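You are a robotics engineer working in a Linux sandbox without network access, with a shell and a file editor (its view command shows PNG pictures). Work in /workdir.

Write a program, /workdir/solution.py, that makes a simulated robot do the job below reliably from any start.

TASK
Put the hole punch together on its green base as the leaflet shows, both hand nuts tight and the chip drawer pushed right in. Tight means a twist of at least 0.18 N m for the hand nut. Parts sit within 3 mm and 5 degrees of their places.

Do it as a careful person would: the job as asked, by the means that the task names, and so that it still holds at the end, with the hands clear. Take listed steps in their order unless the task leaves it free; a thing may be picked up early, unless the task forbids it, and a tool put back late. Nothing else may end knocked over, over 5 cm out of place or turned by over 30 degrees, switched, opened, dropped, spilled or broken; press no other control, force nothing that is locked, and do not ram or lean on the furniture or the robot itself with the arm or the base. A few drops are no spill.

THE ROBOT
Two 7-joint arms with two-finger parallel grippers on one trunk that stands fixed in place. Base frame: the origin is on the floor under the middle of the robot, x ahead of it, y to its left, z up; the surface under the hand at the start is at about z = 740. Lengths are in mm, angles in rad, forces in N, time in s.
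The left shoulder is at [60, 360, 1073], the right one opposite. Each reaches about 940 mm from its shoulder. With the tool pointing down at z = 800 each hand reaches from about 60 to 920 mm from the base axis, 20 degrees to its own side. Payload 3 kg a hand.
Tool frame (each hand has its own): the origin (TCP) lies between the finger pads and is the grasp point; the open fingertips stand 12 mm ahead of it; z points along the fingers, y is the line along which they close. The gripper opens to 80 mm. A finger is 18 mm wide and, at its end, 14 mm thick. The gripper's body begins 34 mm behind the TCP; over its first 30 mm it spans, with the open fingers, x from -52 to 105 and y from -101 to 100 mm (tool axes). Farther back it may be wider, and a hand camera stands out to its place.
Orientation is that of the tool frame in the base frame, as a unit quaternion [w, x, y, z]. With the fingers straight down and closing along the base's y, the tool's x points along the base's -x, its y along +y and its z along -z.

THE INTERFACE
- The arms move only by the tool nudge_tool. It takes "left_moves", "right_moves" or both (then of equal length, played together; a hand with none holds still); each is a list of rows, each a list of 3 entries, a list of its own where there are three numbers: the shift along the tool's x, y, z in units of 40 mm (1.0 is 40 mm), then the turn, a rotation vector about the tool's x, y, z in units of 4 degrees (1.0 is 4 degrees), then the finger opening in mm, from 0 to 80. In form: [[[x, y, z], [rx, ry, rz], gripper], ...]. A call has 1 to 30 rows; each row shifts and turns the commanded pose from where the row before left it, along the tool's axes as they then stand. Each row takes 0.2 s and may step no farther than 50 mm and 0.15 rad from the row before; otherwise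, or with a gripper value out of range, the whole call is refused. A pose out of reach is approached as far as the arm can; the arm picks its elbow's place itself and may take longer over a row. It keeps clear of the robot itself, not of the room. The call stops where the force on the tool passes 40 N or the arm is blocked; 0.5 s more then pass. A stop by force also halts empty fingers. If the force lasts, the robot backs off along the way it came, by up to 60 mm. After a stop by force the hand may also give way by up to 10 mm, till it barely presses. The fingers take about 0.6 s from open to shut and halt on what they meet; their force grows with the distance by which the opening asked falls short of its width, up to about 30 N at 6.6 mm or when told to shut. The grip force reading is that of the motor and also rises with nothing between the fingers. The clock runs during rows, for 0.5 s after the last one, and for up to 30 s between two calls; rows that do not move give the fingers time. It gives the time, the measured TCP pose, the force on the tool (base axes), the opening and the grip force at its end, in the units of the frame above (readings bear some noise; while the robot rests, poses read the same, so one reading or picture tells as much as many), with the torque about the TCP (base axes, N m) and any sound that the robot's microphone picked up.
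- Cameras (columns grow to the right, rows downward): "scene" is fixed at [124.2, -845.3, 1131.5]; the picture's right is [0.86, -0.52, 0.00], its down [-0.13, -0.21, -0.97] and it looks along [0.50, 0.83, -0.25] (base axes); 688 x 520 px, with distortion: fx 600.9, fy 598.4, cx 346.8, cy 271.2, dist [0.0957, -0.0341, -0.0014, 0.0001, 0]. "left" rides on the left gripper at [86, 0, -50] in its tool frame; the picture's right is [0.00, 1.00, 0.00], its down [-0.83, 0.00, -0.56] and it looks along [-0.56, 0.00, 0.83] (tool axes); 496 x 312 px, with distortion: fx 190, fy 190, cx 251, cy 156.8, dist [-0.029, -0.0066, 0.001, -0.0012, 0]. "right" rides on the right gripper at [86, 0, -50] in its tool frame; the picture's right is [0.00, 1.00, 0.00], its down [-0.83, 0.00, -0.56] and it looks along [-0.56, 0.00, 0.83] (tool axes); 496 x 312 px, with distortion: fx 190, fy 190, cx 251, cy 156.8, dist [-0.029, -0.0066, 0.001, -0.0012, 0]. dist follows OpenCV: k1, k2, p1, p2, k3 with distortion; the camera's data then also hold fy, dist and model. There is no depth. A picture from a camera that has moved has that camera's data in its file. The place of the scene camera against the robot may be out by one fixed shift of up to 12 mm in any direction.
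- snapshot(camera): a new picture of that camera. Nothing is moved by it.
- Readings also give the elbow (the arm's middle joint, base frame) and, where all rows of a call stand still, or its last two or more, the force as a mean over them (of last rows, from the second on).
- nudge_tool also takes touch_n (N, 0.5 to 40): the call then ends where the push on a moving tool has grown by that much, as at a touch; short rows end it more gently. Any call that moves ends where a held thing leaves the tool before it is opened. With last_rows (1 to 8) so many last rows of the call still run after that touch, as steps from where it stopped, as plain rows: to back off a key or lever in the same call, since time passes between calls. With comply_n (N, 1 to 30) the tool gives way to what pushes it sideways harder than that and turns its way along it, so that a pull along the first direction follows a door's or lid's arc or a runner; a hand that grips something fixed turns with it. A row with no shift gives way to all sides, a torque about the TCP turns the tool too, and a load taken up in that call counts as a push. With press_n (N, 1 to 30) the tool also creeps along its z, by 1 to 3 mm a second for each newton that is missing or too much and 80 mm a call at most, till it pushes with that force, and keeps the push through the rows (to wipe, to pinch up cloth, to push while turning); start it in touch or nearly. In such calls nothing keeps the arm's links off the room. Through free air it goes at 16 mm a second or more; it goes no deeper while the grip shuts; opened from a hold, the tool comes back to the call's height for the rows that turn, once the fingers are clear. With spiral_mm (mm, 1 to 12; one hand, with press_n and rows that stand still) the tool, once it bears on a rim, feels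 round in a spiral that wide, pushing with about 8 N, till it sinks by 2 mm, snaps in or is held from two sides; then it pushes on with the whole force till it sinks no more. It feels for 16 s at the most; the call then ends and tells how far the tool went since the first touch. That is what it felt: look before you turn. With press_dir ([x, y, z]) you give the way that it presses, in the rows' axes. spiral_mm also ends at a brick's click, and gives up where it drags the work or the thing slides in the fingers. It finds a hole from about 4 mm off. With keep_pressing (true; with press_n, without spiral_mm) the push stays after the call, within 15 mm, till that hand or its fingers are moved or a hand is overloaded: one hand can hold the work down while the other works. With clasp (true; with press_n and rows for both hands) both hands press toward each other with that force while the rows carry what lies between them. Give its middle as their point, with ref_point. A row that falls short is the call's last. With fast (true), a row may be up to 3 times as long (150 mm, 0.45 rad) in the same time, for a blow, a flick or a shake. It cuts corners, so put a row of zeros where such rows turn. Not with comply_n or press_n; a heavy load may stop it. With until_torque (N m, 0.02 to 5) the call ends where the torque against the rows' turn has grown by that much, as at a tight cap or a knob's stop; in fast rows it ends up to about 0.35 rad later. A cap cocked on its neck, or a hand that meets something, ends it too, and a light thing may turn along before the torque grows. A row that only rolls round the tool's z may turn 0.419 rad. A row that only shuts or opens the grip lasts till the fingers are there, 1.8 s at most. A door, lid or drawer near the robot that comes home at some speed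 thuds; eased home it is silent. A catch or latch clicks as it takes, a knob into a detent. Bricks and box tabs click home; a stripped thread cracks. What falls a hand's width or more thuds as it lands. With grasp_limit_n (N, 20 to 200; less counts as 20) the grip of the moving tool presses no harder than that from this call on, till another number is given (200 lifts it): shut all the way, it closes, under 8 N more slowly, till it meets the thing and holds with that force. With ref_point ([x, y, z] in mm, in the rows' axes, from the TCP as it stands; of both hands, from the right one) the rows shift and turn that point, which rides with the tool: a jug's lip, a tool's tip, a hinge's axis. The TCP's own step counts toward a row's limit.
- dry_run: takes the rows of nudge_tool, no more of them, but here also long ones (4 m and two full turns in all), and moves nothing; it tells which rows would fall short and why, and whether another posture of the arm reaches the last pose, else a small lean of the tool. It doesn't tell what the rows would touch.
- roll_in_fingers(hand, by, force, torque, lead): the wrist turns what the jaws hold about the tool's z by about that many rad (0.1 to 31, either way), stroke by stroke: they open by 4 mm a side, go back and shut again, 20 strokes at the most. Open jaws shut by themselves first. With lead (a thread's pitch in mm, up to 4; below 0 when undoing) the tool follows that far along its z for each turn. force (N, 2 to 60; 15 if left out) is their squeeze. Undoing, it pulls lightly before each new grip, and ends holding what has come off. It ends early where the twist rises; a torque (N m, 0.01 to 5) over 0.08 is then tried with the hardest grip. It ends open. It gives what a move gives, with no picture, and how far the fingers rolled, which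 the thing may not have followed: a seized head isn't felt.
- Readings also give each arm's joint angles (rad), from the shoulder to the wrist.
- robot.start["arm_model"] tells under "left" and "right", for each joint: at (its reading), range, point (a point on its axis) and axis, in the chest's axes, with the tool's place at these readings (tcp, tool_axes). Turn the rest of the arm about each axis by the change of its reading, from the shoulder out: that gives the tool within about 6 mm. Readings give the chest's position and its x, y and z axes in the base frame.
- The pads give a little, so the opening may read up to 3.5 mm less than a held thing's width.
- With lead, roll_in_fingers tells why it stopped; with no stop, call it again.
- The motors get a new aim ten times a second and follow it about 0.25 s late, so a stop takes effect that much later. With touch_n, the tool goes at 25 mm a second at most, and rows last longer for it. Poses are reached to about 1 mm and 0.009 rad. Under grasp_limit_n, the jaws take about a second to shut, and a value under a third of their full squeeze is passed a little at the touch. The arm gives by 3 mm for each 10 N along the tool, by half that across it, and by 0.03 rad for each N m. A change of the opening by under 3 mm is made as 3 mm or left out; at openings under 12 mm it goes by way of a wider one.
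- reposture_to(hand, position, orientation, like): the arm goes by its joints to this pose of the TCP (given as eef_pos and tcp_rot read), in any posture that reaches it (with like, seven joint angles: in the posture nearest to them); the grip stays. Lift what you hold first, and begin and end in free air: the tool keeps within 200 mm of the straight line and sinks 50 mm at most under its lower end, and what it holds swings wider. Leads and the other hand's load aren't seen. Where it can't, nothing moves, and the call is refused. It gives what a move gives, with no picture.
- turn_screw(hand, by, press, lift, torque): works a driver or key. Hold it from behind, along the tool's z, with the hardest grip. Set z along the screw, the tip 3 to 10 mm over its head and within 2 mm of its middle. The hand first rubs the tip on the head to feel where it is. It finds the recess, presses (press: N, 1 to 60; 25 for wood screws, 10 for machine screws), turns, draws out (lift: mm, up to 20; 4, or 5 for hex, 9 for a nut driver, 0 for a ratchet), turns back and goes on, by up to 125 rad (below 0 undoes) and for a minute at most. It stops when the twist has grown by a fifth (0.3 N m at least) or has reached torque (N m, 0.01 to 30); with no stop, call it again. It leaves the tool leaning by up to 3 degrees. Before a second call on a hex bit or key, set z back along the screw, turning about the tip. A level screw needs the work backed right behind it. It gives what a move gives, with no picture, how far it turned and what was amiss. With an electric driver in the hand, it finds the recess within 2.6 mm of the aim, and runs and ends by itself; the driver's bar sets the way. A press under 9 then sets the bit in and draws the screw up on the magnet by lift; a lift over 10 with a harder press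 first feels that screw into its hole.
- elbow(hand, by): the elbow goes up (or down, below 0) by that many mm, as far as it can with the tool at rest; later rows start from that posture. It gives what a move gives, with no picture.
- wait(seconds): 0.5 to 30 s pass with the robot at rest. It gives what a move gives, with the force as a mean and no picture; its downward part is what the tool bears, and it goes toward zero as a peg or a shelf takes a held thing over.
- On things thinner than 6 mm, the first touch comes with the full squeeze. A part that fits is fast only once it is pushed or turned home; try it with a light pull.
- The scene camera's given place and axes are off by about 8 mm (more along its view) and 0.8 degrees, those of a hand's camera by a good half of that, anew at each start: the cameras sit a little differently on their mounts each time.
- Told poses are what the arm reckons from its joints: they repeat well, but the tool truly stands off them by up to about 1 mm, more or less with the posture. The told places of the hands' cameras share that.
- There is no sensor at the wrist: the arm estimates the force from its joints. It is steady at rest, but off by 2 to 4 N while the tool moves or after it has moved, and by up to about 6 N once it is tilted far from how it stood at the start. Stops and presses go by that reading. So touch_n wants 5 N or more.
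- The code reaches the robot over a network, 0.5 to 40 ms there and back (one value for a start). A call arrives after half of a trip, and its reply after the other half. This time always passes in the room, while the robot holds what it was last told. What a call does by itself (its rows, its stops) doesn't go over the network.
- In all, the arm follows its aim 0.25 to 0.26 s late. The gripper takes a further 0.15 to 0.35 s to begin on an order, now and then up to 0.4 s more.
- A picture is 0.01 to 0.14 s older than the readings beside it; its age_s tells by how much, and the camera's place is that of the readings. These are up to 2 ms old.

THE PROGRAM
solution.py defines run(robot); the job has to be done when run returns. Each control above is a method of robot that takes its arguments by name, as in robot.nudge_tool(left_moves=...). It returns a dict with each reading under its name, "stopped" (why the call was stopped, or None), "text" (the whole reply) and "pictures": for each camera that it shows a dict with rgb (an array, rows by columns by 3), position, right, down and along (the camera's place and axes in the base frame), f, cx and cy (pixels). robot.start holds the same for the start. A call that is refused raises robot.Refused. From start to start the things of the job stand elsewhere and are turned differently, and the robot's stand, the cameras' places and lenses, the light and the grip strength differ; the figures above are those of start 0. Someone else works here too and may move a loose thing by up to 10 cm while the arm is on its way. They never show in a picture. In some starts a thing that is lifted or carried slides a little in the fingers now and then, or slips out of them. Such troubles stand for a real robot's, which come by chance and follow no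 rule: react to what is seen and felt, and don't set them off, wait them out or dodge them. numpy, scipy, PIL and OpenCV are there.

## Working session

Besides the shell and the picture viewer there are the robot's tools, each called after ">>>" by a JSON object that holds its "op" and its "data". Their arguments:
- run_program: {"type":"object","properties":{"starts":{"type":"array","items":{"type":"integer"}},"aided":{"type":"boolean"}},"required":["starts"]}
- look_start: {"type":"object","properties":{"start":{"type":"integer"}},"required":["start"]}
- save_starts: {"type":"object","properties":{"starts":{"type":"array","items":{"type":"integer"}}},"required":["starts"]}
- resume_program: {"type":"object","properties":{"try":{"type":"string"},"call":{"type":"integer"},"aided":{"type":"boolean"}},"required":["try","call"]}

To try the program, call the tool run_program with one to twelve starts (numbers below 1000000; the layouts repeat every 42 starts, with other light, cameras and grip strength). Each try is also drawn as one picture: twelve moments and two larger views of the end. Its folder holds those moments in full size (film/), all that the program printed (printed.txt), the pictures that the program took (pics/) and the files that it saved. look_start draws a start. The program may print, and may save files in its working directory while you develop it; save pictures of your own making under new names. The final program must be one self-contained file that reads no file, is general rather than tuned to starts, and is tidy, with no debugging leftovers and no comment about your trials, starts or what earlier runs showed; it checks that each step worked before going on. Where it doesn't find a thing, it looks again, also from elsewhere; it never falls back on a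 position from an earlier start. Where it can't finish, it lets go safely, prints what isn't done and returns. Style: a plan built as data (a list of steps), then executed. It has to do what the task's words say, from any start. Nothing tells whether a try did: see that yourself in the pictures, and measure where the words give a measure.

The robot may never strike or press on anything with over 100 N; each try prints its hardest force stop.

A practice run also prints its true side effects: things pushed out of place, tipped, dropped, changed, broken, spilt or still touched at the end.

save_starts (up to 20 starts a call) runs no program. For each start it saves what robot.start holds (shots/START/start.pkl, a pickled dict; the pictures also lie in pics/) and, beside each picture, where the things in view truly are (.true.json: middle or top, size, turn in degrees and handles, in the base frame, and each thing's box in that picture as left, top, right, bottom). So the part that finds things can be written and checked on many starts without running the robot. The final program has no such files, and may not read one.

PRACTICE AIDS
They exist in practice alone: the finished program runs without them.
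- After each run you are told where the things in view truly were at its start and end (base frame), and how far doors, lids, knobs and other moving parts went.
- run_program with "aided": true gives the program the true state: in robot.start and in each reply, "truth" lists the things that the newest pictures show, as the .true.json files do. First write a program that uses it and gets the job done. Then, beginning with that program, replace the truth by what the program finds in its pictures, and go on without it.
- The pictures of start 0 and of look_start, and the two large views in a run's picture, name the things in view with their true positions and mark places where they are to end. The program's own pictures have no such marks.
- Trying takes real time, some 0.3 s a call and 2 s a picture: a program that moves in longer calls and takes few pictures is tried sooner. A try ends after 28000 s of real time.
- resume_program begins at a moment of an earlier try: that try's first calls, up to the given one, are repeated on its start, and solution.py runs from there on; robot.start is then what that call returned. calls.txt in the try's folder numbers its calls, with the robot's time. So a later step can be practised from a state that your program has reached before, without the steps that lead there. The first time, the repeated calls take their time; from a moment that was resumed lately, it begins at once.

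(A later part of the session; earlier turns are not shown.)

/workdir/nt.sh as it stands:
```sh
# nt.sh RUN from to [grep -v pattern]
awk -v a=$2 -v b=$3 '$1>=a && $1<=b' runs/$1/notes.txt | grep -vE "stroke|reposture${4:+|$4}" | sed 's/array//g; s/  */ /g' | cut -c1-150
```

```bash
cd /workdir && sh nt.sh 031_start9 545 580 xxx; echo; sh nt.sh 031_start29 453 472 xxx; echo;  grep -A22 "STEP start the chip" runs/031_start6/notes.txt | cut -c1-170;  grep -A28 "STEP start the chip" runs/031_start10/notes.txt | cut -c1-170; ls runs/031_start0 runs/031_start7
```

```text
545 sits press bar 0.32 [676.9 49. 846.4] [-0.3 -0.7 -0.6] tilt 0
545 TRUE [677.0, 49.0, 847.0] est [677.2 49.6 847. ] yaw -90.0 tilt 0
545 STEP start the chip drawer in its slot
545 MOVE chip drawer fit right [ 662.4 -350.5 748. ] -> [628.4 49.6 741. ] w 24 36.0 36.0 cost 0 0 1
547 travel True [ 382. 483.2 1076.9] [ 380. 480. 1080.]
549 refit chip drawer 0.42 [ 662.1 -349.6 748. ] [-0.2 0.9 0. ] tilt 0
551 at grip [ 0.1 0.1 -0. ] 
552 width 23.7 [ 0.3 -1.3 -0.3]
555 in hand 0.64 [-0.1 0.6 0.1] [ 0.2 -0.2 -0.4]
555 correction 0.67 [ 0.7 -0.5 -0.2]
555 off [ 0.3 -0.7 0.9] 0.6
555 TRUE [584.0, 50.0, 748.0] est [585.2 49.9 747.9] yaw -90.0 tilt 0
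556 insert 3.6 of 44.0 [ 3.6 0.4 -0.1] [-0.1 -0.8 0.4] the force on the tool changed by as much as was asked; the 
558 in hand 0.66 [-0.1 -0.3 -0. ] [-0.2 -0.2 0.1]
558 correction 0.58 [ 0.6 0. -0.2]
558 off [-0.2 -0.2 0.9] 0.7
558 TRUE [584.0, 50.0, 748.0] est [585.6 49.8 747.8] yaw -90.0 tilt 0
559 insert 3.3 of 44.0 [ 3.3 -0.1 0.3] [ 1.8 -0.3 0. ] the force on the tool changed by as much as was asked; the 
560 get rid
566 refit chip drawer 0.48 [479.9 25. 748. ] [-0.1 0.5 0.1] tilt 0
566 TRUE [479.0, 25.0, 748.0] est [479.9 25. 748. ] yaw -121.0 tilt 0
571 sits spring 0.48 [670.4 32.6 806. ] [ 0. -1. 0.] tilt 0
571 sits spring 0.39 [670.4 65.6 806. ] [-0. -0. -0.] tilt 0
571 sits spring 0.42 [669.5 1.3 806. ] [-0.9 -0.3 -0. ] tilt 0
571 sits spring 0.47 [670.7 97.2 806. ] [ 0.4 -0.4 0. ] tilt 0
571 sits pin 0.00 [670.4 65.5 803.4] [-0. -0.2 -0.3] tilt 0
571 sits pin 0.00 [670.3 33.3 803.5] [-0. -0.4 -0.2] tilt 0
571 sits pin 0.00 [670.5 1.6 804.1] [ 0.1 -0.1 0.5] tilt 0
571 sits pin 0.00 [670.3 97.2 802.8] [-0. -0.4 -0.9] tilt 0
577 sits pin 0.00 [670.4 65.5 803.4] [-0. -0.2 -0.3] tilt 0
577 sits pin 0.00 [670.3 33.3 803.5] [-0. -0.4 -0.2] tilt 0
577 sits pin 0.00 [670.5 1.6 804.1] [ 0.1 -0.1 0.5] tilt 0
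577 sits pin 0.00 [670.3 97.2 802.8] [-0. -0.4 -0.9] tilt 0
577 refit chip drawer 0.32 [478.8 26.7 748. ] [-1.1 1.7 -0. ] tilt 0
577 sits pin 0.00 [670.3 97.2 802.8] [-0. -0.4 -0.9] tilt 0
577 sits pin 0.00 [670.4 65.5 803.4] [-0. -0.2 -0.3] tilt 0
577 sits pin 0.00 [670.3 33.3 803.5] [-0. -0.4 -0.2] tilt 0
577 sits pin 0.00 [670.5 1.6 804.1] [ 0.1 -0.1 0.5] tilt 0
577 found pin 4 (0, 8) (([854., 36., 772.]), 0.12) (([844., -28., 771.]), 0.11) (([856., 204., 772.]), 0.09) (([ 852., -102., 772.]), 0.07)
577 found pin 3 (28, 34, 57) (([674., -20., 800.]), 0.19) (([664., 76., 803.]), 0.18) (([698., 61., 804.]), 0.17)
577 UNFINISHED a pin lies where it can't be taken
578 travel True [ 380.3 482.2 1076.5] [ 380. 480. 1080.]
578 END real 2256 s, in calls 1257 s

453 sits press bar 0.30 [576.4 -50.9 846.6] [-0.3 -0.2 -0.4] tilt 0
453 TRUE [577.0, -50.0, 847.0] est [576.7 -50.7 847. ] yaw -90.0 tilt 1
453 STEP start the chip drawer in its slot
453 MOVE chip drawer fit right [ 453. -444.7 747.8] -> [527.9 -50.7 741. ] w 24 36.0 36.0 cost 0 0 0
457 refit chip drawer 0.34 [ 452.1 -444.6 747.9] [-0.9 0.1 0.2] tilt 0
459 at grip [-0.1 -0.3 0.2] 
460 width 23.4 [ 0.3 -1.6 1. ]
464 in hand 0.74 [-2.7 0. -0.6] [-0. -3. 0.3]
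464 correction 0.68 [ 0.3 -0.1 -0.4]
464 off [-1.8 0.3 0.5] 2.6
466 in hand 0.69 [-2.6 -0. -0.6] [-0. -3.1 0.3]
466 correction 0.62 [ 0.3 0. -0.3]
466 off [-0. 0. -0.8] 0.4
466 TRUE [483.0, -50.0, 750.0] est [484.6 -50.6 749.5] yaw -90.0 tilt 2
467 insert 5.1 of 44.0 [5.1 0.9 0.3] [-0.8 -0.5 1.4] the force on the tool changed by as much as was asked; the 
469 in hand 0.71 [-0.1 0. -0.3] [ 0. -0.2 0.1]
469 correction 0.81 [ 0.3 -0. -0.2]
469 off [ 0.1 0.2 -0.9] 0.4
469 TRUE [483.0, -50.0, 750.0] est [484.5 -50.9 749.7] yaw -90.0 tilt 2
470 insert 5.3 of 44.0 [5.3 0.9 0. ] [-0.3 -1.2 0.9] the force on the tool changed by as much as was asked; the 
471 get rid

489 STEP start the chip drawer in its slot
489 MOVE chip drawer fit right [ 473.5 -350.   747.9] -> [527.8  50.4 741. ] w 24 36.0 36.0 cost 0 1 0
491 reposture right [-0.7 -0.7  0.3  2.7  0.2  1.2 -0.6] [ 0.1  0.4  0.   2.6 -0.   0.1  1.7]
495   refit chip drawer 0.35 [ 473.6 -351.   748. ] [ 0.1 -1.   0.1] tilt 0
497   at grip [-0.2 -0.1 -0.5] 
498   width 23.2 [-2.8  0.8  2.5]
501   in hand 0.64 [-0.1  0.4  0.2] [ 0.2 -0.   0. ]
501   correction 0.75 [ 0.6 -0.1 -0.4]
501   off [1.2 0.1 0.4] 0.3
503   in hand 0.61 [-0.2 -0.2  0.1] [-0.2 -0.1  0.1]
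503   correction 0.81 [ 0.8  0.1 -0.2]
503   off [-0.2 -0.5 -0.5] 0.5
503   TRUE [485.0, 50.0, 749.0] est [485.3  50.9 749.3] yaw -90.0 tilt 0
504   insert 44.7 of 44.0 [44.7 -0.2  0.5] [-1.  -1.1 -0.9] 
507   sits chip drawer 0.36 [528.3  50.5 750.2] [-0.1  0.2  1.2] tilt 3
507   TRUE [528.0, 50.0, 750.0] est [528.3  50.4 749. ] yaw -90.0 tilt 2
507 STEP push the chip drawer right in
507 push 0.050598508669735184
509   pushed -0.5093567798651798 [-12.5   1.8   0.8] 
512   drawer 0.5606116074012413 [-0.7  0.1 -0.1]
512   TRUE [558.0, 50.0, 750.0] est [558.3  50.4 750. ] yaw -90.0 tilt 0
513 END real 1986 s, in calls 1041 s
482 STEP start the chip drawer in its slot
482 MOVE chip drawer fit right [ 475.8 -331.9  747.8] -> [527.3  50.8 741. ] w 24 36.0 36.0 cost 0 1 0
486   refit chip drawer 0.45 [ 475.9 -330.8  748. ] [0.1 1.  0.2] tilt 0
488   at grip [-0.5  0.3  0.4] 
489   width 23.4 [1.1 1.7 1.3]
492   in hand 0.64 [ 0.   0.1 -0. ] [ 0.1 -0.3  0.1]
492   correction 0.72 [ 0.5  0.2 -0.2]
492   off [ 1.4 -0.2  1.1] 0.1
494   in hand 0.67 [ 0.   0.1 -0. ] [ 0.1 -0.3  0.1]
494   correction 0.76 [ 0.7 -0.1 -0.4]
494   off [ 0.2  0.6 -0.7] 0.1
494   TRUE [484.0, 49.0, 750.0] est [484.4  50.1 749.3] yaw -91.0 tilt 0
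495   insert 45.1 of 44.0 [45.1  0.7  0.1] [0.6 1.4 1.1] 
498   sits chip drawer 0.35 [527.7  50.7 750.1] [-0.1 -0.1  1.1] tilt 2
498   TRUE [529.0, 50.0, 750.0] est [527.8  50.8 749. ] yaw -90.0 tilt 2
498 STEP push the chip drawer right in
498 push 0.04955210242139468
500   pushed -0.6983301082725832 [-7.5  2.2  0.5] 
503   drawer 0.5351409265571226 [-1.  -0.2 -0.2]
503   TRUE [558.0, 50.0, 750.0] est [557.8  50.8 750. ] yaw -90.0 tilt 0
503 reposture right [ 1.1  0.5 -0.3  2.2 -0.   0.3  0.9] [-0.4 -0.7  0.   2.7  0.   1.1 -0.4]
506 END real 2021 s, in calls 1068 s
runs/031_start0:
notes.txt
pics
printed.txt
solution.py
state_0.pkl

runs/031_start7:
notes.txt
pics
printed.txt
solution.py
state_0.pkl
```

```bash
cd /workdir && cat src/00_head.py src/10_geometry.py src/15_solids.py; cat runs/031_start0/notes.txt runs/031_start0/printed.txt runs/031_start7/notes.txt; ls runs/031_start0/pics runs/031_start8/pics | head -50
```

```text
"""Puts the four-hole punch together on its green base, in the order of the leaflet.

Lengths are in mm and angles in degrees unless named otherwise. A pose is a 4 x 4 matrix.
The frame of a part has z up as the part sits in the punch, x along the row of pins and y
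toward the back of the punch.
"""
import copy
import functools
import itertools
from dataclasses import dataclass, field

import cv2
import numpy as np
from scipy import ndimage, signal
from scipy.spatial.transform import Rotation

X, Y, Z = np.eye(3)
SIDES = ("left", "right")
TABLE = 740.0
MARGINS = (1, 2.3, 3.7, 5.5, 14)


# ---------------------------------------------------------------- poses

def shift(x=0.0, y=0.0, z=0.0):
    pose = np.eye(4)
    pose[:3, 3] = x, y, z
    return pose


def spin(axis, degrees=1.0):
    """The rotation by the vector axis * degrees."""
    pose = np.eye(4)
    pose[:3, :3] = cv2.Rodrigues(np.radians(np.asarray(axis, float) * degrees))[0]
    return pose


def placed(pose, position):
    return np.c_[pose[:, :3], [*position, 1.0]]


def inverse(pose):
    return np.linalg.inv(pose)


def apply(pose, points):
    return np.asarray(points) @ pose[:3, :3].T + pose[:3, 3]


def unit(vectors):
    return vectors / np.maximum(np.linalg.norm(vectors, axis=-1, keepdims=True), 1e-9)


def turn_vector(pose):
    return Rotation.from_matrix(pose[..., :3, :3]).as_rotvec(degrees=True)


def angle_between(a, b):
    return np.degrees(np.arccos(np.clip(unit(a) @ unit(b), -1, 1)))


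def distance(a, b):
    return np.linalg.norm(a[:3, 3] - b[:3, 3])


def bearing(vector):
    return np.degrees(np.arctan2(vector[1], vector[0]))


def wrapped(degrees):
    return (degrees + 180) % 360 - 180


def swing(start, end):
    """The shortest rotation that takes one direction to another."""
    axis = np.cross(start, end)
    return spin(unit(axis) if np.linalg.norm(axis) > 1e-9 else X, angle_between(start, end))


DOWN = spin(Y, 180)


# ---------------------------------------------------------------- shapes

@dataclass
class Solid:
    """A box or an upright cylinder in the frame of its part. A hole has only its top rim seen."""
    pose: np.ndarray
    half: np.ndarray
    round: bool
    colour: str

    def corners(self):
        return self.filling(self.half.min() if self.round else 1e4)

    def edges(self, pitch):
        """Rows of: a point on an edge, the edge's direction and the normals of its two faces."""
        sides = 24 if self.round else 4
        turns = (np.arange(sides + 1) + 0.5) * 2 * np.pi / sides
        ring = np.c_[np.cos(turns), np.sin(turns), 0 * turns]
        corners = (ring * 1.005 if self.round else np.sign(ring)) * self.half
        normals = unit(np.cross(np.diff(corners, axis=0), Z))
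        top, rows = Z * self.half, []
        for i, normal in enumerate(normals):
            for a, b, other in ((corners[i] + top, corners[i + 1] + top, Z),
                                (corners[i] - top, corners[i + 1] - top, -Z),
                                (corners[i] - top, corners[i] + top, normals[i - 1])):
                count = max(1, int(np.linalg.norm(b - a) / pitch))
                rows += [(a + (b - a) * (k + 1) / (count + 1), unit(b - a), normal, other) for k in range(count)]
        rows = np.array(rows) @ self.pose[:3, :3].T
        rows[:, 0] += self.pose[:3, 3]
        return rows

    def filling(self, pitch):
        """Points that fill the solid up to its faces."""
        grid = np.stack(np.meshgrid(*[np.linspace(-1, 1, 2 + int(2 * h / pitch)) for h in self.half]), -1).reshape(-1, 3)
        if self.round:
            grid[:, :2] *= np.abs(grid[:, :2]).max(axis=1, keepdims=True) / np.hypot(*grid[:, :2].T)[:, None].clip(1e-9)
        return apply(self.pose, grid * self.half)


def box(x, y, z, colour=""):
    return Solid(shift(*np.mean([x, y, z], axis=1)), np.ptp([x, y, z], axis=1) / 2, False, colour)


def rod(x, y, diameter, z, colour=""):
    return Solid(shift(x, y, np.mean(z)), np.array([diameter, diameter, np.ptp(z)]) / 2, True, colour)


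class Solids:
    """Solids put in their places, for questions about many points at once."""

    def __init__(self, groups):
        pairs = [(pose, solid) for pose, solids in groups for solid in solids]
        self.frames = inverse(np.reshape([pose @ solid.pose for pose, solid in pairs], (-1, 4, 4)))
        self.half = np.reshape([solid.half for _, solid in pairs], (-1, 1, 3))
        self.round = np.array([solid.round for _, solid in pairs], bool)

    def local(self, points):
        return points @ self.frames[:, :3, :3].transpose(0, 2, 1) + self.frames[:, None, :3, 3]

    def crossed(self, starts, ends):
        return self.entries(starts, ends) < 1

    def entries(self, starts, ends):
        """For each line from a start to its end: the share of the way up to the first solid, or 1."""
        origin = self.local(starts) / self.half
        way = self.local(np.atleast_2d(ends)) / self.half - origin + 1e-9
        first, second = (-1 - origin) / way, (1 - origin) / way
        near, far = np.minimum(first, second).max(axis=2), np.maximum(first, second).min(axis=2)
        origin, way = origin[self.round, :, :2], way[self.round, :, :2]
        a, b, c = (way * way).sum(2), (way * origin).sum(2), (origin * origin).sum(2) - 1
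        root = np.sqrt(np.maximum(b * b - a * c, 0))
        near[self.round] = np.maximum(near[self.round], (-b - root) / a)
        far[self.round] = np.minimum(far[self.round], (-b + root) / a)
        return np.where((near < far) & (far > 0), near, 1).min(axis=0, initial=1)

    def gaps(self, points):
        """The distance of each point from the nearest solid, below 0 inside it."""
        local = np.abs(self.local(points))
        local[self.round, :, 0] = np.hypot(local[self.round, :, 0], local[self.round, :, 1])
        local[self.round, :, 1] = 0
        beyond = local - self.half
        gaps = np.linalg.norm(np.maximum(beyond, 0), axis=2) + np.minimum(beyond.max(axis=2), 0)
        return gaps.min(axis=0, initial=1e3)


class Kind:
    """The shape of one sort of thing."""

    def __init__(self, name, solids, holes=(), pitch=4.0, lies=(0,), lifts=(0, 8), lookalikes=(), fringe=0.0):
        """lies: the tilts about x in which it may rest; lifts: the heights of what it may rest on;
        lookalikes: turns that hardly change its look from above; fringe: how much larger it is than it looks."""
        self.lookalikes, self.fringe = lookalikes, fringe
        self.name, self.solids, self.holes, self.lies, self.lifts = name, solids, holes, lies, lifts
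        self.round = all(solid.round and not solid.pose[:2, 3].any() for solid in solids)
        self.colour = solids[0].colour
        self.points = np.concatenate([solid.filling(pitch) for solid in solids])
        cores = [apply(solid.pose, apply(inverse(solid.pose), solid.filling(pitch)) * (1 - 1.2 / solid.half).clip(0.3))
                 for solid in solids if solid.colour == self.colour]
        self.core = np.random.default_rng(0).permutation(np.concatenate(cores))[:120]
        self.middle = (self.points.min(axis=0) + self.points.max(axis=0)) / 2
        self.radius = np.linalg.norm(self.points - self.middle, axis=1).max()
        rims = [hole.edges(pitch) for hole in holes]
        rims = [rim[rim[:, 3, 2] > 0.5] * [[1], [1], [-1], [1]] for rim in rims]
        edges = [solid.edges(pitch) for solid in solids] + rims
        self.edges = np.concatenate(edges)
        self.edge_colours = np.repeat([solid.colour for solid in (*solids, *holes)], [len(e) for e in edges])
        self.rim = np.arange(len(self.edges)) >= len(self.edges) - sum(map(len, rims))

    def keep_edges(self, chosen):
        self.edges, self.edge_colours, self.rim = self.edges[chosen], self.edge_colours[chosen], self.rim[chosen]


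@dataclass(eq=False)
class Thing:
    kind: Kind
    pose: np.ndarray
    support: float = 0.0

    @property
    def middle(self):
        return apply(self.pose, self.kind.middle)

    @property
    def tilt(self):
        return angle_between(self.pose[:3, 2], Z)

    def tops(self):
        """The corner of the thing's footprint, and its height there for every square millimetre and margin."""
        points = apply(self.pose, self.kind.points)
        low, high = points.min(axis=0).astype(int) - MARGINS[-1] - 1, points.max(axis=0).astype(int) + MARGINS[-1] + 3
        above = np.mgrid[low[0]:high[0], low[1]:high[1], high[2]:high[2] + 1].reshape(3, -1).T
        depth = high[2] - TABLE
        heights = high[2] - depth * solids_of([self]).entries(above, above - depth * Z)
        heights = heights.reshape(high[:2] - low[:2]).astype(np.float32)
        radii = np.hypot(*np.mgrid[-MARGINS[-1]:MARGINS[-1] + 1, -MARGINS[-1]:MARGINS[-1] + 1])
        return low[:2], np.dstack([cv2.dilate(heights, np.uint8(radii <= margin)) for margin in MARGINS])


def solids_of(things):
    return Solids([(thing.pose, thing.kind.solids) for thing in things])


REVERSED = [(0, 0, 180)]
PROPPED = [(22, 0, 0), (-22, 0, 0), (0, 22, 0), (0, -22, 0)]
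ROW = [(x, -10) for x in (-48, -16, 16, 48)]
STUDS = [(-78, 12), (78, 12)]
POSTS = [(-32, 12), (32, 12)]

BASE = Kind("base", [box((-107.8, 107.8), (-44.8, 44.8), (0.4, 28), "green"),
                     *[rod(x, y, 8, (28, 70), "steel") for x, y in STUDS]],
            [rod(x, y, 8, (20, 28), "green") for x, y in ROW], pitch=5, lifts=(0,), lookalikes=REVERSED)
DIE = Kind("die plate", [box((-90, 90), (-22, 22), (0, 6), "slate")],
           [*[rod(x, y, 6.4, (0, 6), "slate") for x, y in ROW], *[rod(x, y, 8.6, (0, 6), "slate") for x, y in STUDS]],
           lookalikes=REVERSED)
SPACER = Kind("spacer", [rod(0, 0, 20, (0, 5), "yellow")], [rod(0, 0, 8.6, (0, 5), "yellow")],
              pitch=2.5, lifts=(0, 8, 16))
GUIDE = Kind("guide block", [box((-90, 90), (-22, 22), (0, 18), "steel"),
                             *[rod(x, y, 8, (18, 70), "steel") for x, y in POSTS]],
             [*[rod(x, y, 12.8, (14, 18), "steel") for x, y in ROW],
              *[rod(x, y, 8.6, (0, 18), "steel") for x, y in STUDS]], lookalikes=REVERSED)
NUT = Kind("hand nut", [rod(0, 0, 28, (0, 16), "black")], [rod(0, 0, 8, (0, 16), "black")],
           pitch=3, lies=(0, 90), lookalikes=PROPPED)
SPRING = Kind("spring", [rod(0, 0, 11.3, (0.6, 25.4), "yellow")], pitch=2.5, lies=(0, 90), fringe=0.5)
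PIN = Kind("pin", [rod(0, 0, 13.5, (40.4, 48.7), "steel"), rod(0, 0, 5.7, (1.6, 40.4), "steel"),
                   rod(0, 0, 4.4, (0.6, 1.6), "steel")], pitch=2.5, lies=(84, 0, 180), fringe=0.2)
BAR = Kind("press bar", [box((-62, 62), (-11, 11), (0, 12), "red"),
                         *[box((x - 10, x + 10), (11, 31), (0, 12), "red") for x, _ in POSTS],
                         rod(0, 0, 15, (12, 23), "black"), rod(0, 0, 35, (23, 38), "black")],
           [rod(x, 22, 8.6, (0, 12), "red") for x, _ in POSTS])
DRAWER = Kind("chip drawer", [box((-63, 63), (-20, 47), (0, 16), "blue"), box((-12, 12), (-46, -20), (0, 16), "blue")])
BOARD = Kind("board", [box((-88, 88), (-68, 68), (0, 8), "wood"), box((-82, 82), (34, 58), (8, 28), "wood"),
                       *[rod(x, 0, 6, (8, 20), "steel") for x in (-66, -22, 22, 66)],
                       *[rod(x, -46, 12, (8, 16), "wood") for x in (-66, -22)]],
             [rod(x, 46, 7, (8, 28), "wood") for x in (-66, -22, 22, 66)], pitch=5, lifts=(0,), lookalikes=REVERSED)
REST = Kind("slat rest", [*[box((-51, 51), (y - 6, y + 6), (0, 4), "wood") for y in (-62, 62)],
                          *[box((x - 5, x + 5), (-68, 68), (0, 8), "wood") for x in (-56, 56)]], pitch=5, lifts=(0,))
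PADS = Kind("pads", [box((-9.47, 9.47), (y, y + 7.74), (-4.74, 9.33), "black") for y in (-48.74, 41)], pitch=0.4)
PADS.keep_edges(np.abs(PADS.edges[:, 0, 1]) > 42.5)
0 STEP find the base and the parts
34 base [680.5  99.9 740. ] -90.06336383258184 0.532287427467267
34   found board 1 (0,) (array([ 681., -115.,  754.]), 0.28)
34   found die plate 1 (0, 8) (array([674., 255., 751.]), 0.33)
34   found guide block 1 (0, 8) (array([655., 385., 782.]), 0.27)
34   found slat rest 1 (0,) (array([676., 293., 744.]), 0.26)
34   found press bar 1 (0, 8) (array([541.,  89., 759.]), 0.29)
34   found chip drawer 1 (0, 8) (array([ 799., -330.,  748.]), 0.46)
34   found hand nut 2 (0, 8) (array([801., -55., 748.]), 0.41) (array([ 763., -173.,  756.]), 0.27)
0 STEP find the base and the parts
34 base [630.1 150.4 740. ] -90.00077672164728 0.578472616614073
34   found board 1 (0,) (array([629., -64., 754.]), 0.26)
34   found die plate 1 (0, 8) (array([632., 367., 751.]), 0.42)
34   found guide block 1 (0, 8) (array([654., 440., 783.]), 0.38)
34   found slat rest 1 (0,) (array([643., 403., 744.]), 0.32)
34   found press bar 1 (0, 8) (array([748., 228., 759.]), 0.36)
34   found chip drawer 1 (0, 8) (array([ 739., -280.,  748.]), 0.47)
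34   found hand nut 2 (0, 8) (array([748.,   6., 748.]), 0.4) (array([ 652., -110.,  756.]), 0.29)
34   found spacer 2 (0, 8, 16) (array([ 564., -112.,  758.]), 0.3) (array([ 608., -111.,  758.]), 0.29)
runs/031_start0/pics:
000_left.json
000_left.png
000_right.json
000_right.png
000_scene.json
000_scene.png
001_left.json
001_left.png
002_right.json
002_right.png
006_right.json
006_right.png
008_right.json
008_right.png
011_right.json
011_right.png
013_right.json
013_right.png
016_right.json
016_right.png
018_right.json
018_right.png
021_right.json
021_right.png
023_right.json
023_right.png
027_left.json
027_left.png
030_left.json
030_left.png
032_left.json
032_left.png
035_left.json
035_left.png
037_left.json
037_left.png
040_left.json
040_left.png
042_left.json
042_left.png

runs/031_start8/pics:
000_left.json
000_left.png
000_right.json
000_right.png
000_scene.json
000_scene.png
001_left.json
```

```bash
cd /workdir && cat src/35_hand.py src/40_fit.py src/45_find.py
```

```text
# ---------------------------------------------------------------- hands

def rows_for(step, opening):
    """The fewest rows that make this step of the tool."""
    way, turn = step[:3, 3].round(3), turn_vector(step).round(3)
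    most = 8.2 if way.any() or turn[:2].any() else 23
    count = int(max(1, np.ceil(np.linalg.norm(way) / 48), np.ceil(np.linalg.norm(turn) / most)))
    return [[(apply(spin(turn, -done / count), way) / count / 40).tolist(), (turn / count / 4).tolist(), float(opening)]
            for done in range(count)]


class Hand:
    """One arm with its gripper and camera. Its load is what it holds, in the tool's frame."""

    def __init__(self, robot, side):
        start = robot.start
        self.robot, self.side = robot, side
        self.arm = Kinematics(start["arm_model"][side], pose_of(start["chest position"], start["chest axes"]))
        self.mount, self.offset = CAMERA, np.eye(4)
        self.opening, self.load, self.misses = 80.0, None, []
        self.read(start)
        self.learn_table([View(start["pictures"][side], self)])

    def learn_table(self, views):
        upper = np.concatenate([tints(view.rgb[:200:4, ::4]).reshape(-1, 3) for view in views])
        self.table_tint = commonest(upper, [0.02, 0.02, 0.3])

    def read(self, reply):
        w, x, y, z = reply[self.side + "_tcp_rot"]
        self.pose = self.offset @ pose_of(reply[self.side + "_eef_pos"], Rotation.from_quat([x, y, z, w]).as_matrix().T)
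        self.joints = np.array(reply[self.side + "_joint angles"])
        self.width = reply[self.side + "_width"]
        self.force = np.array(reply[self.side + "_wrist_force"])  #D
        self.torque = np.array(reply[self.side + "_ft_torque"])  #D
        self.stopped = reply["stopped"] or ""
        if self.load and (self.width < 2 or "left the tool" in self.stopped):
            note("LOST", self.load.kind.name, self.pose[:3, 3], self.width, self.stopped[:80])  #D
            self.load = None

    def follow(self, path, openings=None, **options):
        """Runs through these poses; tells whether nothing stopped the hand."""
        legs = zip([self.pose, *path], path, openings or itertools.repeat(self.opening))
        rows = [row for start, end, opening in legs for row in rows_for(inverse(start) @ end, opening)]
        for first in range(0, len(rows), 30):
            self.read(self.robot.nudge_tool(**{self.side + "_moves": rows[first:first + 30]}, **options))
            if self.stopped:
                return False
        return True

    def slide(self, target, stride=40.0, **options):
        return self.follow(interpolate(self.pose, target, stride), **options)

    def ease(self, target):
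        """A small correction, made by way of a little hop because the joints stick."""
        self.follow([shift(z=4) @ target, target, target])

    def feel_in(self, inward):
        """Presses gently that way and circles until the load sinks into its hole; tells whether it did."""
        self.follow([self.pose], press_n=7, spiral_mm=3, press_dir=(inward @ self.pose[:3, :3]).tolist())
        return "sank" in self.stopped

    def twist(self, degrees, torque, pitch):
        """Turns what lies between the fingers down its thread; tells whether it took that torque."""
        self.read(self.robot.roll_in_fingers(hand=self.side, by=np.radians(degrees).item(), force=40, torque=torque, lead=pitch))
        return "torque asked for" in self.stopped

    def roll_to(self, pose):
        """Opens, and only then rolls to the heading of that pose."""
        self.follow([self.pose, self.pose @ spin(Z, wrapped(heading(self.pose) - heading(pose)))])

    def rise(self, height):
        return self.slide(shift(z=height) @ self.pose, 15)

    def grip(self, opening):
        self.opening = opening
        self.follow([self.pose])

    def reposture(self, target, joints):
        x, y, z, w = Rotation.from_matrix(target[:3, :3]).as_quat()
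        try:
            self.read(self.robot.reposture_to(hand=self.side, position=target[:3, 3].tolist(),
                                              orientation=[w, x, y, z], like=joints.tolist()))
        except self.robot.Refused:
            return False
        return not self.stopped

    def look(self):
        view = View(self.robot.snapshot(camera=self.side)["pictures"][self.side], self)
        self.pose = view.tool
        return view


# ---------------------------------------------------------------- fitting shapes to pictures

class Outline:
    """A thing's visible outline in one view, with the edges that the picture has near it."""

    def __init__(self, view, kind, pose, blockers, reach):
        self.view = view
        eye = view.camera[:3, 3]
        points, tangents, first, second = kind.edges.transpose(1, 0, 2)
        toward = unit(apply(inverse(pose), eye) - points)
        facing = [(normals * toward).sum(axis=1) > 0 for normals in (first, second)]
        keep = np.flatnonzero(np.where(kind.rim, facing[1], facing[0] != facing[1]))
        outward = unit(np.cross(tangents, toward))
        outward *= np.sign((outward * (first + second * ~kind.rim[:, None])).sum(axis=1, keepdims=True))
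        pixels = view.project(apply(pose, points))
        keep = keep[view.shows(pixels)[keep]]
        lifted = apply(pose, (points + 0.6 * np.where(kind.rim[:, None], second, outward))[keep])
        keep = keep[~(blockers.crossed(lifted, eye) | Solids([(pose, kind.solids)]).crossed(lifted, eye))]
        self.points, self.anchors, self.kept = points[keep], pixels[keep], keep
        if not len(keep):
            return
        along, across = (view.project(apply(pose, self.points + 0.2 * d[keep])) - self.anchors for d in (tangents, outward))
        along = unit(along)
        self.normals = unit(across - along * (across * along).sum(axis=1, keepdims=True))
        self.find_edges(along, kind.edge_colours[keep], reach)

    def find_edges(self, along, colours, reach):
        """Along each normal: where the picture has edges, and how much each looks like the thing's own."""
        steps = np.arange(-reach - 2, reach + 2.1, 0.5)
        lines = self.anchors[:, None] + steps[:, None] * self.normals[:, None]
        shades = sum(sample(self.view.shades(), lines + side * along[:, None]) for side in (-0.8, 0, 0.8)) / 3
        slope = np.linalg.norm(shades[:, 2:] - shades[:, :-2], axis=2)
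        before, peak, after = slope[:, 2:-4], slope[:, 3:-3], slope[:, 4:-2]
        self.offsets = steps[4:-4] + 0.25 * np.clip((before - after) / (before - 2 * peak + after - 1e-9), -1, 1)
        contrast = peak / (shades[:, 4:-4, 0] + 0.3)
        own = np.zeros(lines.shape[:2])
        for colour in set(colours):
            own[colours == colour] = sample(self.view.likeness(colour), lines[colours == colour])
        inside, outside = np.maximum(own[:, :-8], own[:, 1:-7]), own[:, 8:]
        self.strengths = ((peak > before) & (peak >= after)) * contrast ** 2 / (contrast ** 2 + 0.05 ** 2)
        self.strengths *= (0.1 + 0.9 * inside) * (1 - 0.6 * outside) * self.view.shows(lines[:, 4:-4])

    def shifts(self, in_camera):
        """How far each outline point moves along its normal with the thing at another pose."""
        return ((self.view.pixels(apply(in_camera, self.points)) - self.anchors) * self.normals).sum(axis=1)

    def pull(self, shifts, blur):
        """The way from each outline point to the edges near it, and the trust in it."""
        gaps = self.offsets - shifts[:, None]
        weights = self.strengths * np.exp(-0.5 * (gaps / blur) ** 2)
        sharpened = weights ** 2
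        return (sharpened * gaps).sum(axis=1) / (sharpened.sum(axis=1) + 1e-9), weights.max(axis=1)


def nudged(pose, change, about=(0, 0, 0)):
    """The pose shifted by change[:3] and turned by change[3:] about one of its own points."""
    centre = apply(pose, about)
    return shift(*(centre + change[:3])) @ spin(change[3:6]) @ shift(*-centre) @ pose


def settle(trace, spread, reaches):
    """The values that lay outlines best on their edges, and the share of the outlines that lies on edges.

    trace(values, reach) gives pairs of an outline and a function that tells, for any values,
    the pose of its thing in its camera. The values stay within about their spread.
    """
    spread = np.array(spread, float)
    values, probes = np.zeros(len(spread)), 0.01 * np.eye(len(spread))[spread > 0]
    for reach in reaches:
        traced = [(outline, pose) for outline, pose in trace(values, reach) if len(outline.points)]
        if not traced:
            return values, 0.0
        slopes = np.concatenate([np.transpose([outline.shifts(pose(values + probe)) - outline.shifts(pose(values))
                                               for probe in probes]) for outline, pose in traced]) / 0.01
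        for blur in np.geomspace(reach / 2, max(0.6, reach / 6), 5):
            gaps, trust = np.hstack([outline.pull(outline.shifts(pose(values)), blur) for outline, pose in traced])
            weighted, stiffness = slopes.T * trust / blur ** 2, spread[spread > 0] ** -2
            values[spread > 0] += np.linalg.solve(weighted @ slopes + np.diag(stiffness),
                                                  weighted @ gaps - stiffness * values[spread > 0])
    return values, trust.mean()


def fit(thing, views, others, spread, reaches=(6, 3, 2), frame=None):
    """The thing moved to where the views show it; the spread counts in a frame, or else about its middle."""
    blockers = solids_of(others)
    frame = shift(*thing.middle) if frame is None else frame

    def pose(values):
        return frame @ nudged(np.eye(4), values) @ inverse(frame) @ thing.pose

    def trace(values, reach):
        return [(Outline(view, thing.kind, pose(values), blockers, reach),
                 lambda v, back=inverse(view.camera): back @ pose(v)) for view in views]

    values, support = settle(trace, spread, reaches)
    return Thing(thing.kind, pose(values), support)


def calibrate(base, views):
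    """Finds the base, each camera's place on its gripper and each arm's offset, all at once.

    The base ties the views together; the finger pads, fully open, tie the camera to the tool.
    """
    hands = list(dict.fromkeys(view.hand for view in views))
    nothing = solids_of([])
    pad_views = []
    for hand in hands:
        own = [view for view in views if view.hand is hand]
        pad_views.append(copy.copy(own[0]))
        pad_views[-1].rgb = np.mean([view.rgb for view in own], axis=0)
        pad_views[-1].maps = {"open": np.ones(own[0].rgb.shape[:2], np.float32)}

    def mounting(values, hand):
        change = values[6 + 9 * hands.index(hand):][:9]
        return shift(*change[6:]), CAMERA @ nudged(np.eye(4), change)

    def base_in_camera(values, view):
        offset, mount = mounting(values, view.hand)
        return inverse(offset @ view.told @ mount) @ nudged(base.pose, values)

    def adopt(values):
        for hand in hands:
            hand.offset, hand.mount = mounting(values, hand)
        for view in views:
            view.maps.pop("open", None)

    def trace(values, reach):
        adopt(values)
        traced = [(Outline(view, BASE, nudged(base.pose, values), nothing, reach),
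                   lambda v, view=view: base_in_camera(v, view)) for view in views]
        return traced + [(Outline(view, PADS, view.tool, nothing, reach),
                          lambda v, view=view: inverse(mounting(v, view.hand)[1])) for view in pad_views if reach < 10]

    spread = [20, 20, 0, 0, 0, 10] + [5, 5, 10, 0.7, 0.7, 0.7, 0.5, 0.5, 0.5] * len(hands)
    values, support = settle(trace, spread, (16, 10, 6, 6, 3, 2))
    adopt(values)
    return Thing(BASE, nudged(base.pose, values), support)


# ---------------------------------------------------------------- finding things

class Area:
    """A level grid over a part of the table; rows run along x, columns along y."""

    def __init__(self, low, high, step=2.0):
        self.low, self.high, self.step = np.array(low[:2], float), np.array(high[:2], float), step
        self.grid = np.mgrid[low[0]:high[0]:step, low[1]:high[1]:step, 0:1][..., 0].transpose(1, 2, 0).copy()

    def level(self, height):
        return self.grid + height * Z

    def cells(self, points):
        return np.round((points[..., :2] - self.low) / self.step).astype(np.int32)

    def cover(self, image, points, value):
        """Paints the convex hull of the points."""
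        cv2.fillConvexPoly(image, cv2.convexHull(np.ascontiguousarray(self.cells(points)[:, ::-1])), value)

    def seen(self, view, colour, height, known):
        """How well each cell at that height goes with the colour in a view, and what the view's word weighs."""
        eye = view.camera[:3, 3]
        local = apply(inverse(view.camera), self.level(height)).astype(np.float32)
        pixels = view.pixels(local)
        weight = sample(view.open_pixels(), pixels)
        for thing in known:
            for solid in thing.kind.solids:
                corners = apply(thing.pose, solid.corners)
                if corners[:, 2].max() > height:
                    corners[:, 2] = corners[:, 2].clip(height, eye[2] - 10)
                    self.cover(weight, eye + (corners - eye) * (eye[2] - height) / (eye[2] - corners[:, 2:]), 0)
        nearness = 200 / np.sqrt(local[..., 0] ** 2 + local[..., 1] ** 2 + local[..., 2] ** 2)
        return sample(view.likeness(colour), pixels), weight * nearness ** 3

    def blend(self, views, colour, height, known):
        shares, weights = np.array([self.seen(view, colour, height, known) for view in views]).transpose(1, 0, 2, 3)
        return (shares * weights).sum(axis=0) / (weights.sum(axis=0) + 0.02)


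def resting(kind, tilt, lift):
    """The pose of a thing that rests with its middle over the origin."""
    pose = spin(X, tilt) @ shift(*-kind.middle)
    return shift(0, 0, TABLE + lift + kind.fringe - apply(pose, kind.points)[:, 2].min()) @ pose


def guesses(kind, views, area, known, count, lifts):
    """The poses at which the kind's cross-section goes best with the colours seen from above."""
    area = Area(area.low, area.high, 4.0 if kind.radius > 50 else 2.0)
    found, span = [], area.step * np.ceil(kind.radius / area.step + 3)
    around = Area([-span, -span], [span + 1, span + 1], area.step)
    for tilt, lift in itertools.product(kind.lies, lifts):
        rest = resting(kind, tilt, lift)
        height = TABLE + lift + 4 if tilt else min(apply(rest, kind.solids[0].corners)[:, 2].max() - 2, TABLE + lift + 44)
        shares = area.blend(views, kind.colour, height, known)
        yaws = [0] if kind.round and tilt % 180 == 0 else range(0, 360, 6 if kind.radius > 50 else 12)
        best, best_yaw = np.zeros_like(shares), np.zeros_like(shares)
        for yaw in yaws:
            gaps = Solids([(spin(Z, yaw) @ rest, kind.solids)]).gaps(around.level(height).reshape(-1, 3))
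            inside, ring = gaps < 0, (gaps > 1) & (gaps < 3 * area.step)
            stencil = np.float32(inside / inside.sum() - ring / ring.sum()).reshape(around.grid.shape[:2])
            scores = signal.fftconvolve(shares, stencil[::-1, ::-1], "same")
            best_yaw[scores > best] = yaw
            best = np.maximum(best, scores)
        peaks = (best > 0.22) & (best == ndimage.maximum_filter(best, int(kind.radius / area.step) | 1))
        found += [(score, shift(*place) @ spin(Z, yaw) @ rest)
                  for score, place, yaw in zip(best[peaks], area.grid[peaks], best_yaw[peaks])]
    return [Thing(kind, pose) for _, pose in sorted(found, key=lambda guess: -guess[0])[:count]]


def visible_points(thing, view, others):
    """The pixels of those of the thing's inner points that a view shows, and their share of all."""
    points = apply(thing.pose, thing.kind.core)
    pixels = view.project(points)
    shown = view.shows(pixels) & ~others.crossed(points, view.camera[:3, 3])
    return pixels[shown], shown.mean()


def best_views(thing, views, others, count=4):
    blockers = solids_of(others)
    merits = np.array([visible_points(thing, view, blockers)[1] ** 2 / np.linalg.norm(thing.middle - view.camera[:3, 3])
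                       for view in views])
    return [views[i] for i in np.argsort(-merits)[:count] if merits[i] > 0.25 * merits.max()]


def colour_fill(thing, views, others):
    """The share of the thing's place that has its colour; less where it is hardly seen."""
    blockers, filled, weights = solids_of(others), 0.0, 0.2
    for view in views:
        pixels, share = visible_points(thing, view, blockers)
        weight = share * (200 / np.linalg.norm(thing.middle - view.camera[:3, 3])) ** 2
        if share:
            filled += weight * sample(view.likeness(thing.kind.colour), pixels[None]).mean()
            weights += weight
    return filled / weights


def neighbours(thing, things):
    return [other for other in things if other is not thing
            and np.linalg.norm(other.middle - thing.middle) < other.kind.radius + thing.kind.radius + 70]


def confirm(guess, views, known, spread=(4, 4, 2, 4, 4, 5), reaches=(8, 5, 3, 2)):
    """The guess fitted to the best views; its support then tells both edges and colour."""
    others = neighbours(guess, known)
    thing = fit(guess, best_views(guess, views, others), others, spread, reaches)
    thing.support *= colour_fill(thing, views, others) ** 2
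    if thing.kind is PIN:
        paper = solids_of([other for other in others if other.kind.name == "leaflet"])
        thing.support *= 1 - 0.8 * (paper.gaps(apply(thing.pose, PIN.core)) < 9).mean()
    return thing


def likelier(expected, free):
    """The fit that keeps to what is expected, unless the free one is clearly the better."""
    return free if free.support > 1.25 * expected.support + 0.05 else expected


def rested(thing, views, known):
    """The thing fitted anew as it would rest on a level top, if it is about there."""
    kind, axis = thing.kind, thing.pose[:3, 2]
    tilt = min(kind.lies, key=lambda tilt: abs(tilt - thing.tilt))
    height = min((apply(resting(kind, tilt, lift), kind.middle)[2] for lift in kind.lifts),
                 key=lambda height: abs(height - thing.middle[2]))
    if abs(tilt - thing.tilt) > 10 or abs(height - thing.middle[2]) > 5:
        return thing
    turn = turn_vector(swing(axis, apply(spin(unit(np.cross(Z, axis)), tilt), Z) if tilt % 180 else Z * np.sign(axis[2])))
    level = Thing(kind, nudged(thing.pose, np.r_[0, 0, height - thing.middle[2], turn], kind.middle))
    return likelier(confirm(level, views, known, (2, 2, 0.1, 0.05, 0.05, 3), (5, 3, 2)), thing)


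def clashes(thing, things, share=0.15):
    return (solids_of(neighbours(thing, things)).gaps(apply(thing.pose, thing.kind.core)) < 0).mean() > share


def search(kind, views, area, known, count, lifts):
    """Up to so many things of a kind that aren't known yet, the best supported first."""
    found = []
    for guess in guesses(kind, views, area, known, 25 * count if kind is PIN else 3 * count + 5, lifts):
        sure = [thing for thing in found if thing.support > 0.25]
        if len(sure) < count and not clashes(guess, known + sure, 0.3) \
                and colour_fill(guess, views, neighbours(guess, known + sure)) > (0.5 if kind is PIN else 0.35):
            tried = found + [confirm(Thing(kind, nudged(guess.pose, np.r_[0, 0, 0, turn], kind.middle)), views, known)
                             for turn in [(0, 0, 0), *kind.lookalikes]]
            found = []
            for thing in sorted(tried, key=lambda t: -t.support):
                if thing.support > 0.05 and not clashes(thing, known + found):
                    found.append(thing)
    return [rested(thing, views, known) for thing in found[:count]]


def find_clutter(views, area, known):
    """Stand-ins for the larger things on the table that are no part of the punch.

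    Those that reach the back of the area are taken for leaflets on their stands, the others for loaded trays.
    """
    bare = np.zeros(area.grid.shape[:2], np.float32)
    for view in views:
        share, weight = area.seen(view, "table", TABLE, [])
        bare = np.maximum(bare, cv2.blur(share * (weight > 0.03), (3, 3)))
    for thing in known:
        for solid in thing.kind.solids:
            area.cover(bare, apply(thing.pose, solid.corners), 1)
    covered = ndimage.binary_opening(bare < 0.6, np.ones((11, 11)))
    covered |= ndimage.binary_closing(covered, np.ones((9, 9)))
    labels, count = ndimage.label(covered)
    clutter = []
    for region in (labels == label for label in range(1, count + 1)):
        points = area.grid[region][:, :2]
        if region[-1].any():
            columns = np.flatnonzero(region.any(axis=0))
            front = area.grid[region.argmax(axis=0)[columns], columns]
            nearest = front[front[:, 0] <= np.percentile(front[:, 0], 60), :2]
            line = cv2.fitLine(np.float32(nearest), cv2.DIST_L1, 0, 0.01, 0.01)[:, 0]
            pose = shift(*line[2:], TABLE) @ spin(Z, bearing(line) % 180 - 180)
            local = apply(inverse(pose), front)
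            ends = local[np.abs(local[:, 1]) < 20, 0]
            sides = ends.min() - 4, ends.max() + 4
            sheet, lip = box(sides, (0, 340), (-100, 5), "steel"), box(sides, (-3, 30), (0, 16), "steel")
            sheet.pose = spin(X, 55) @ sheet.pose
            clutter.append(Thing(Kind("leaflet", [sheet, lip], pitch=30), pose))
        elif len(points) * area.step ** 2 > 1500:
            middle, size, yaw = cv2.minAreaRect(np.float32(points))
            tiers = [box(*np.outer(np.maximum(np.array(size) - inset, 10), [-0.5, 0.5]), (0, height), "wood")
                     for inset, height in ((6, 8), (44, 33))]
            clutter.append(Thing(Kind("tray", tiers, pitch=30), shift(*middle, TABLE) @ spin(Z, yaw)))
    return clutter
```

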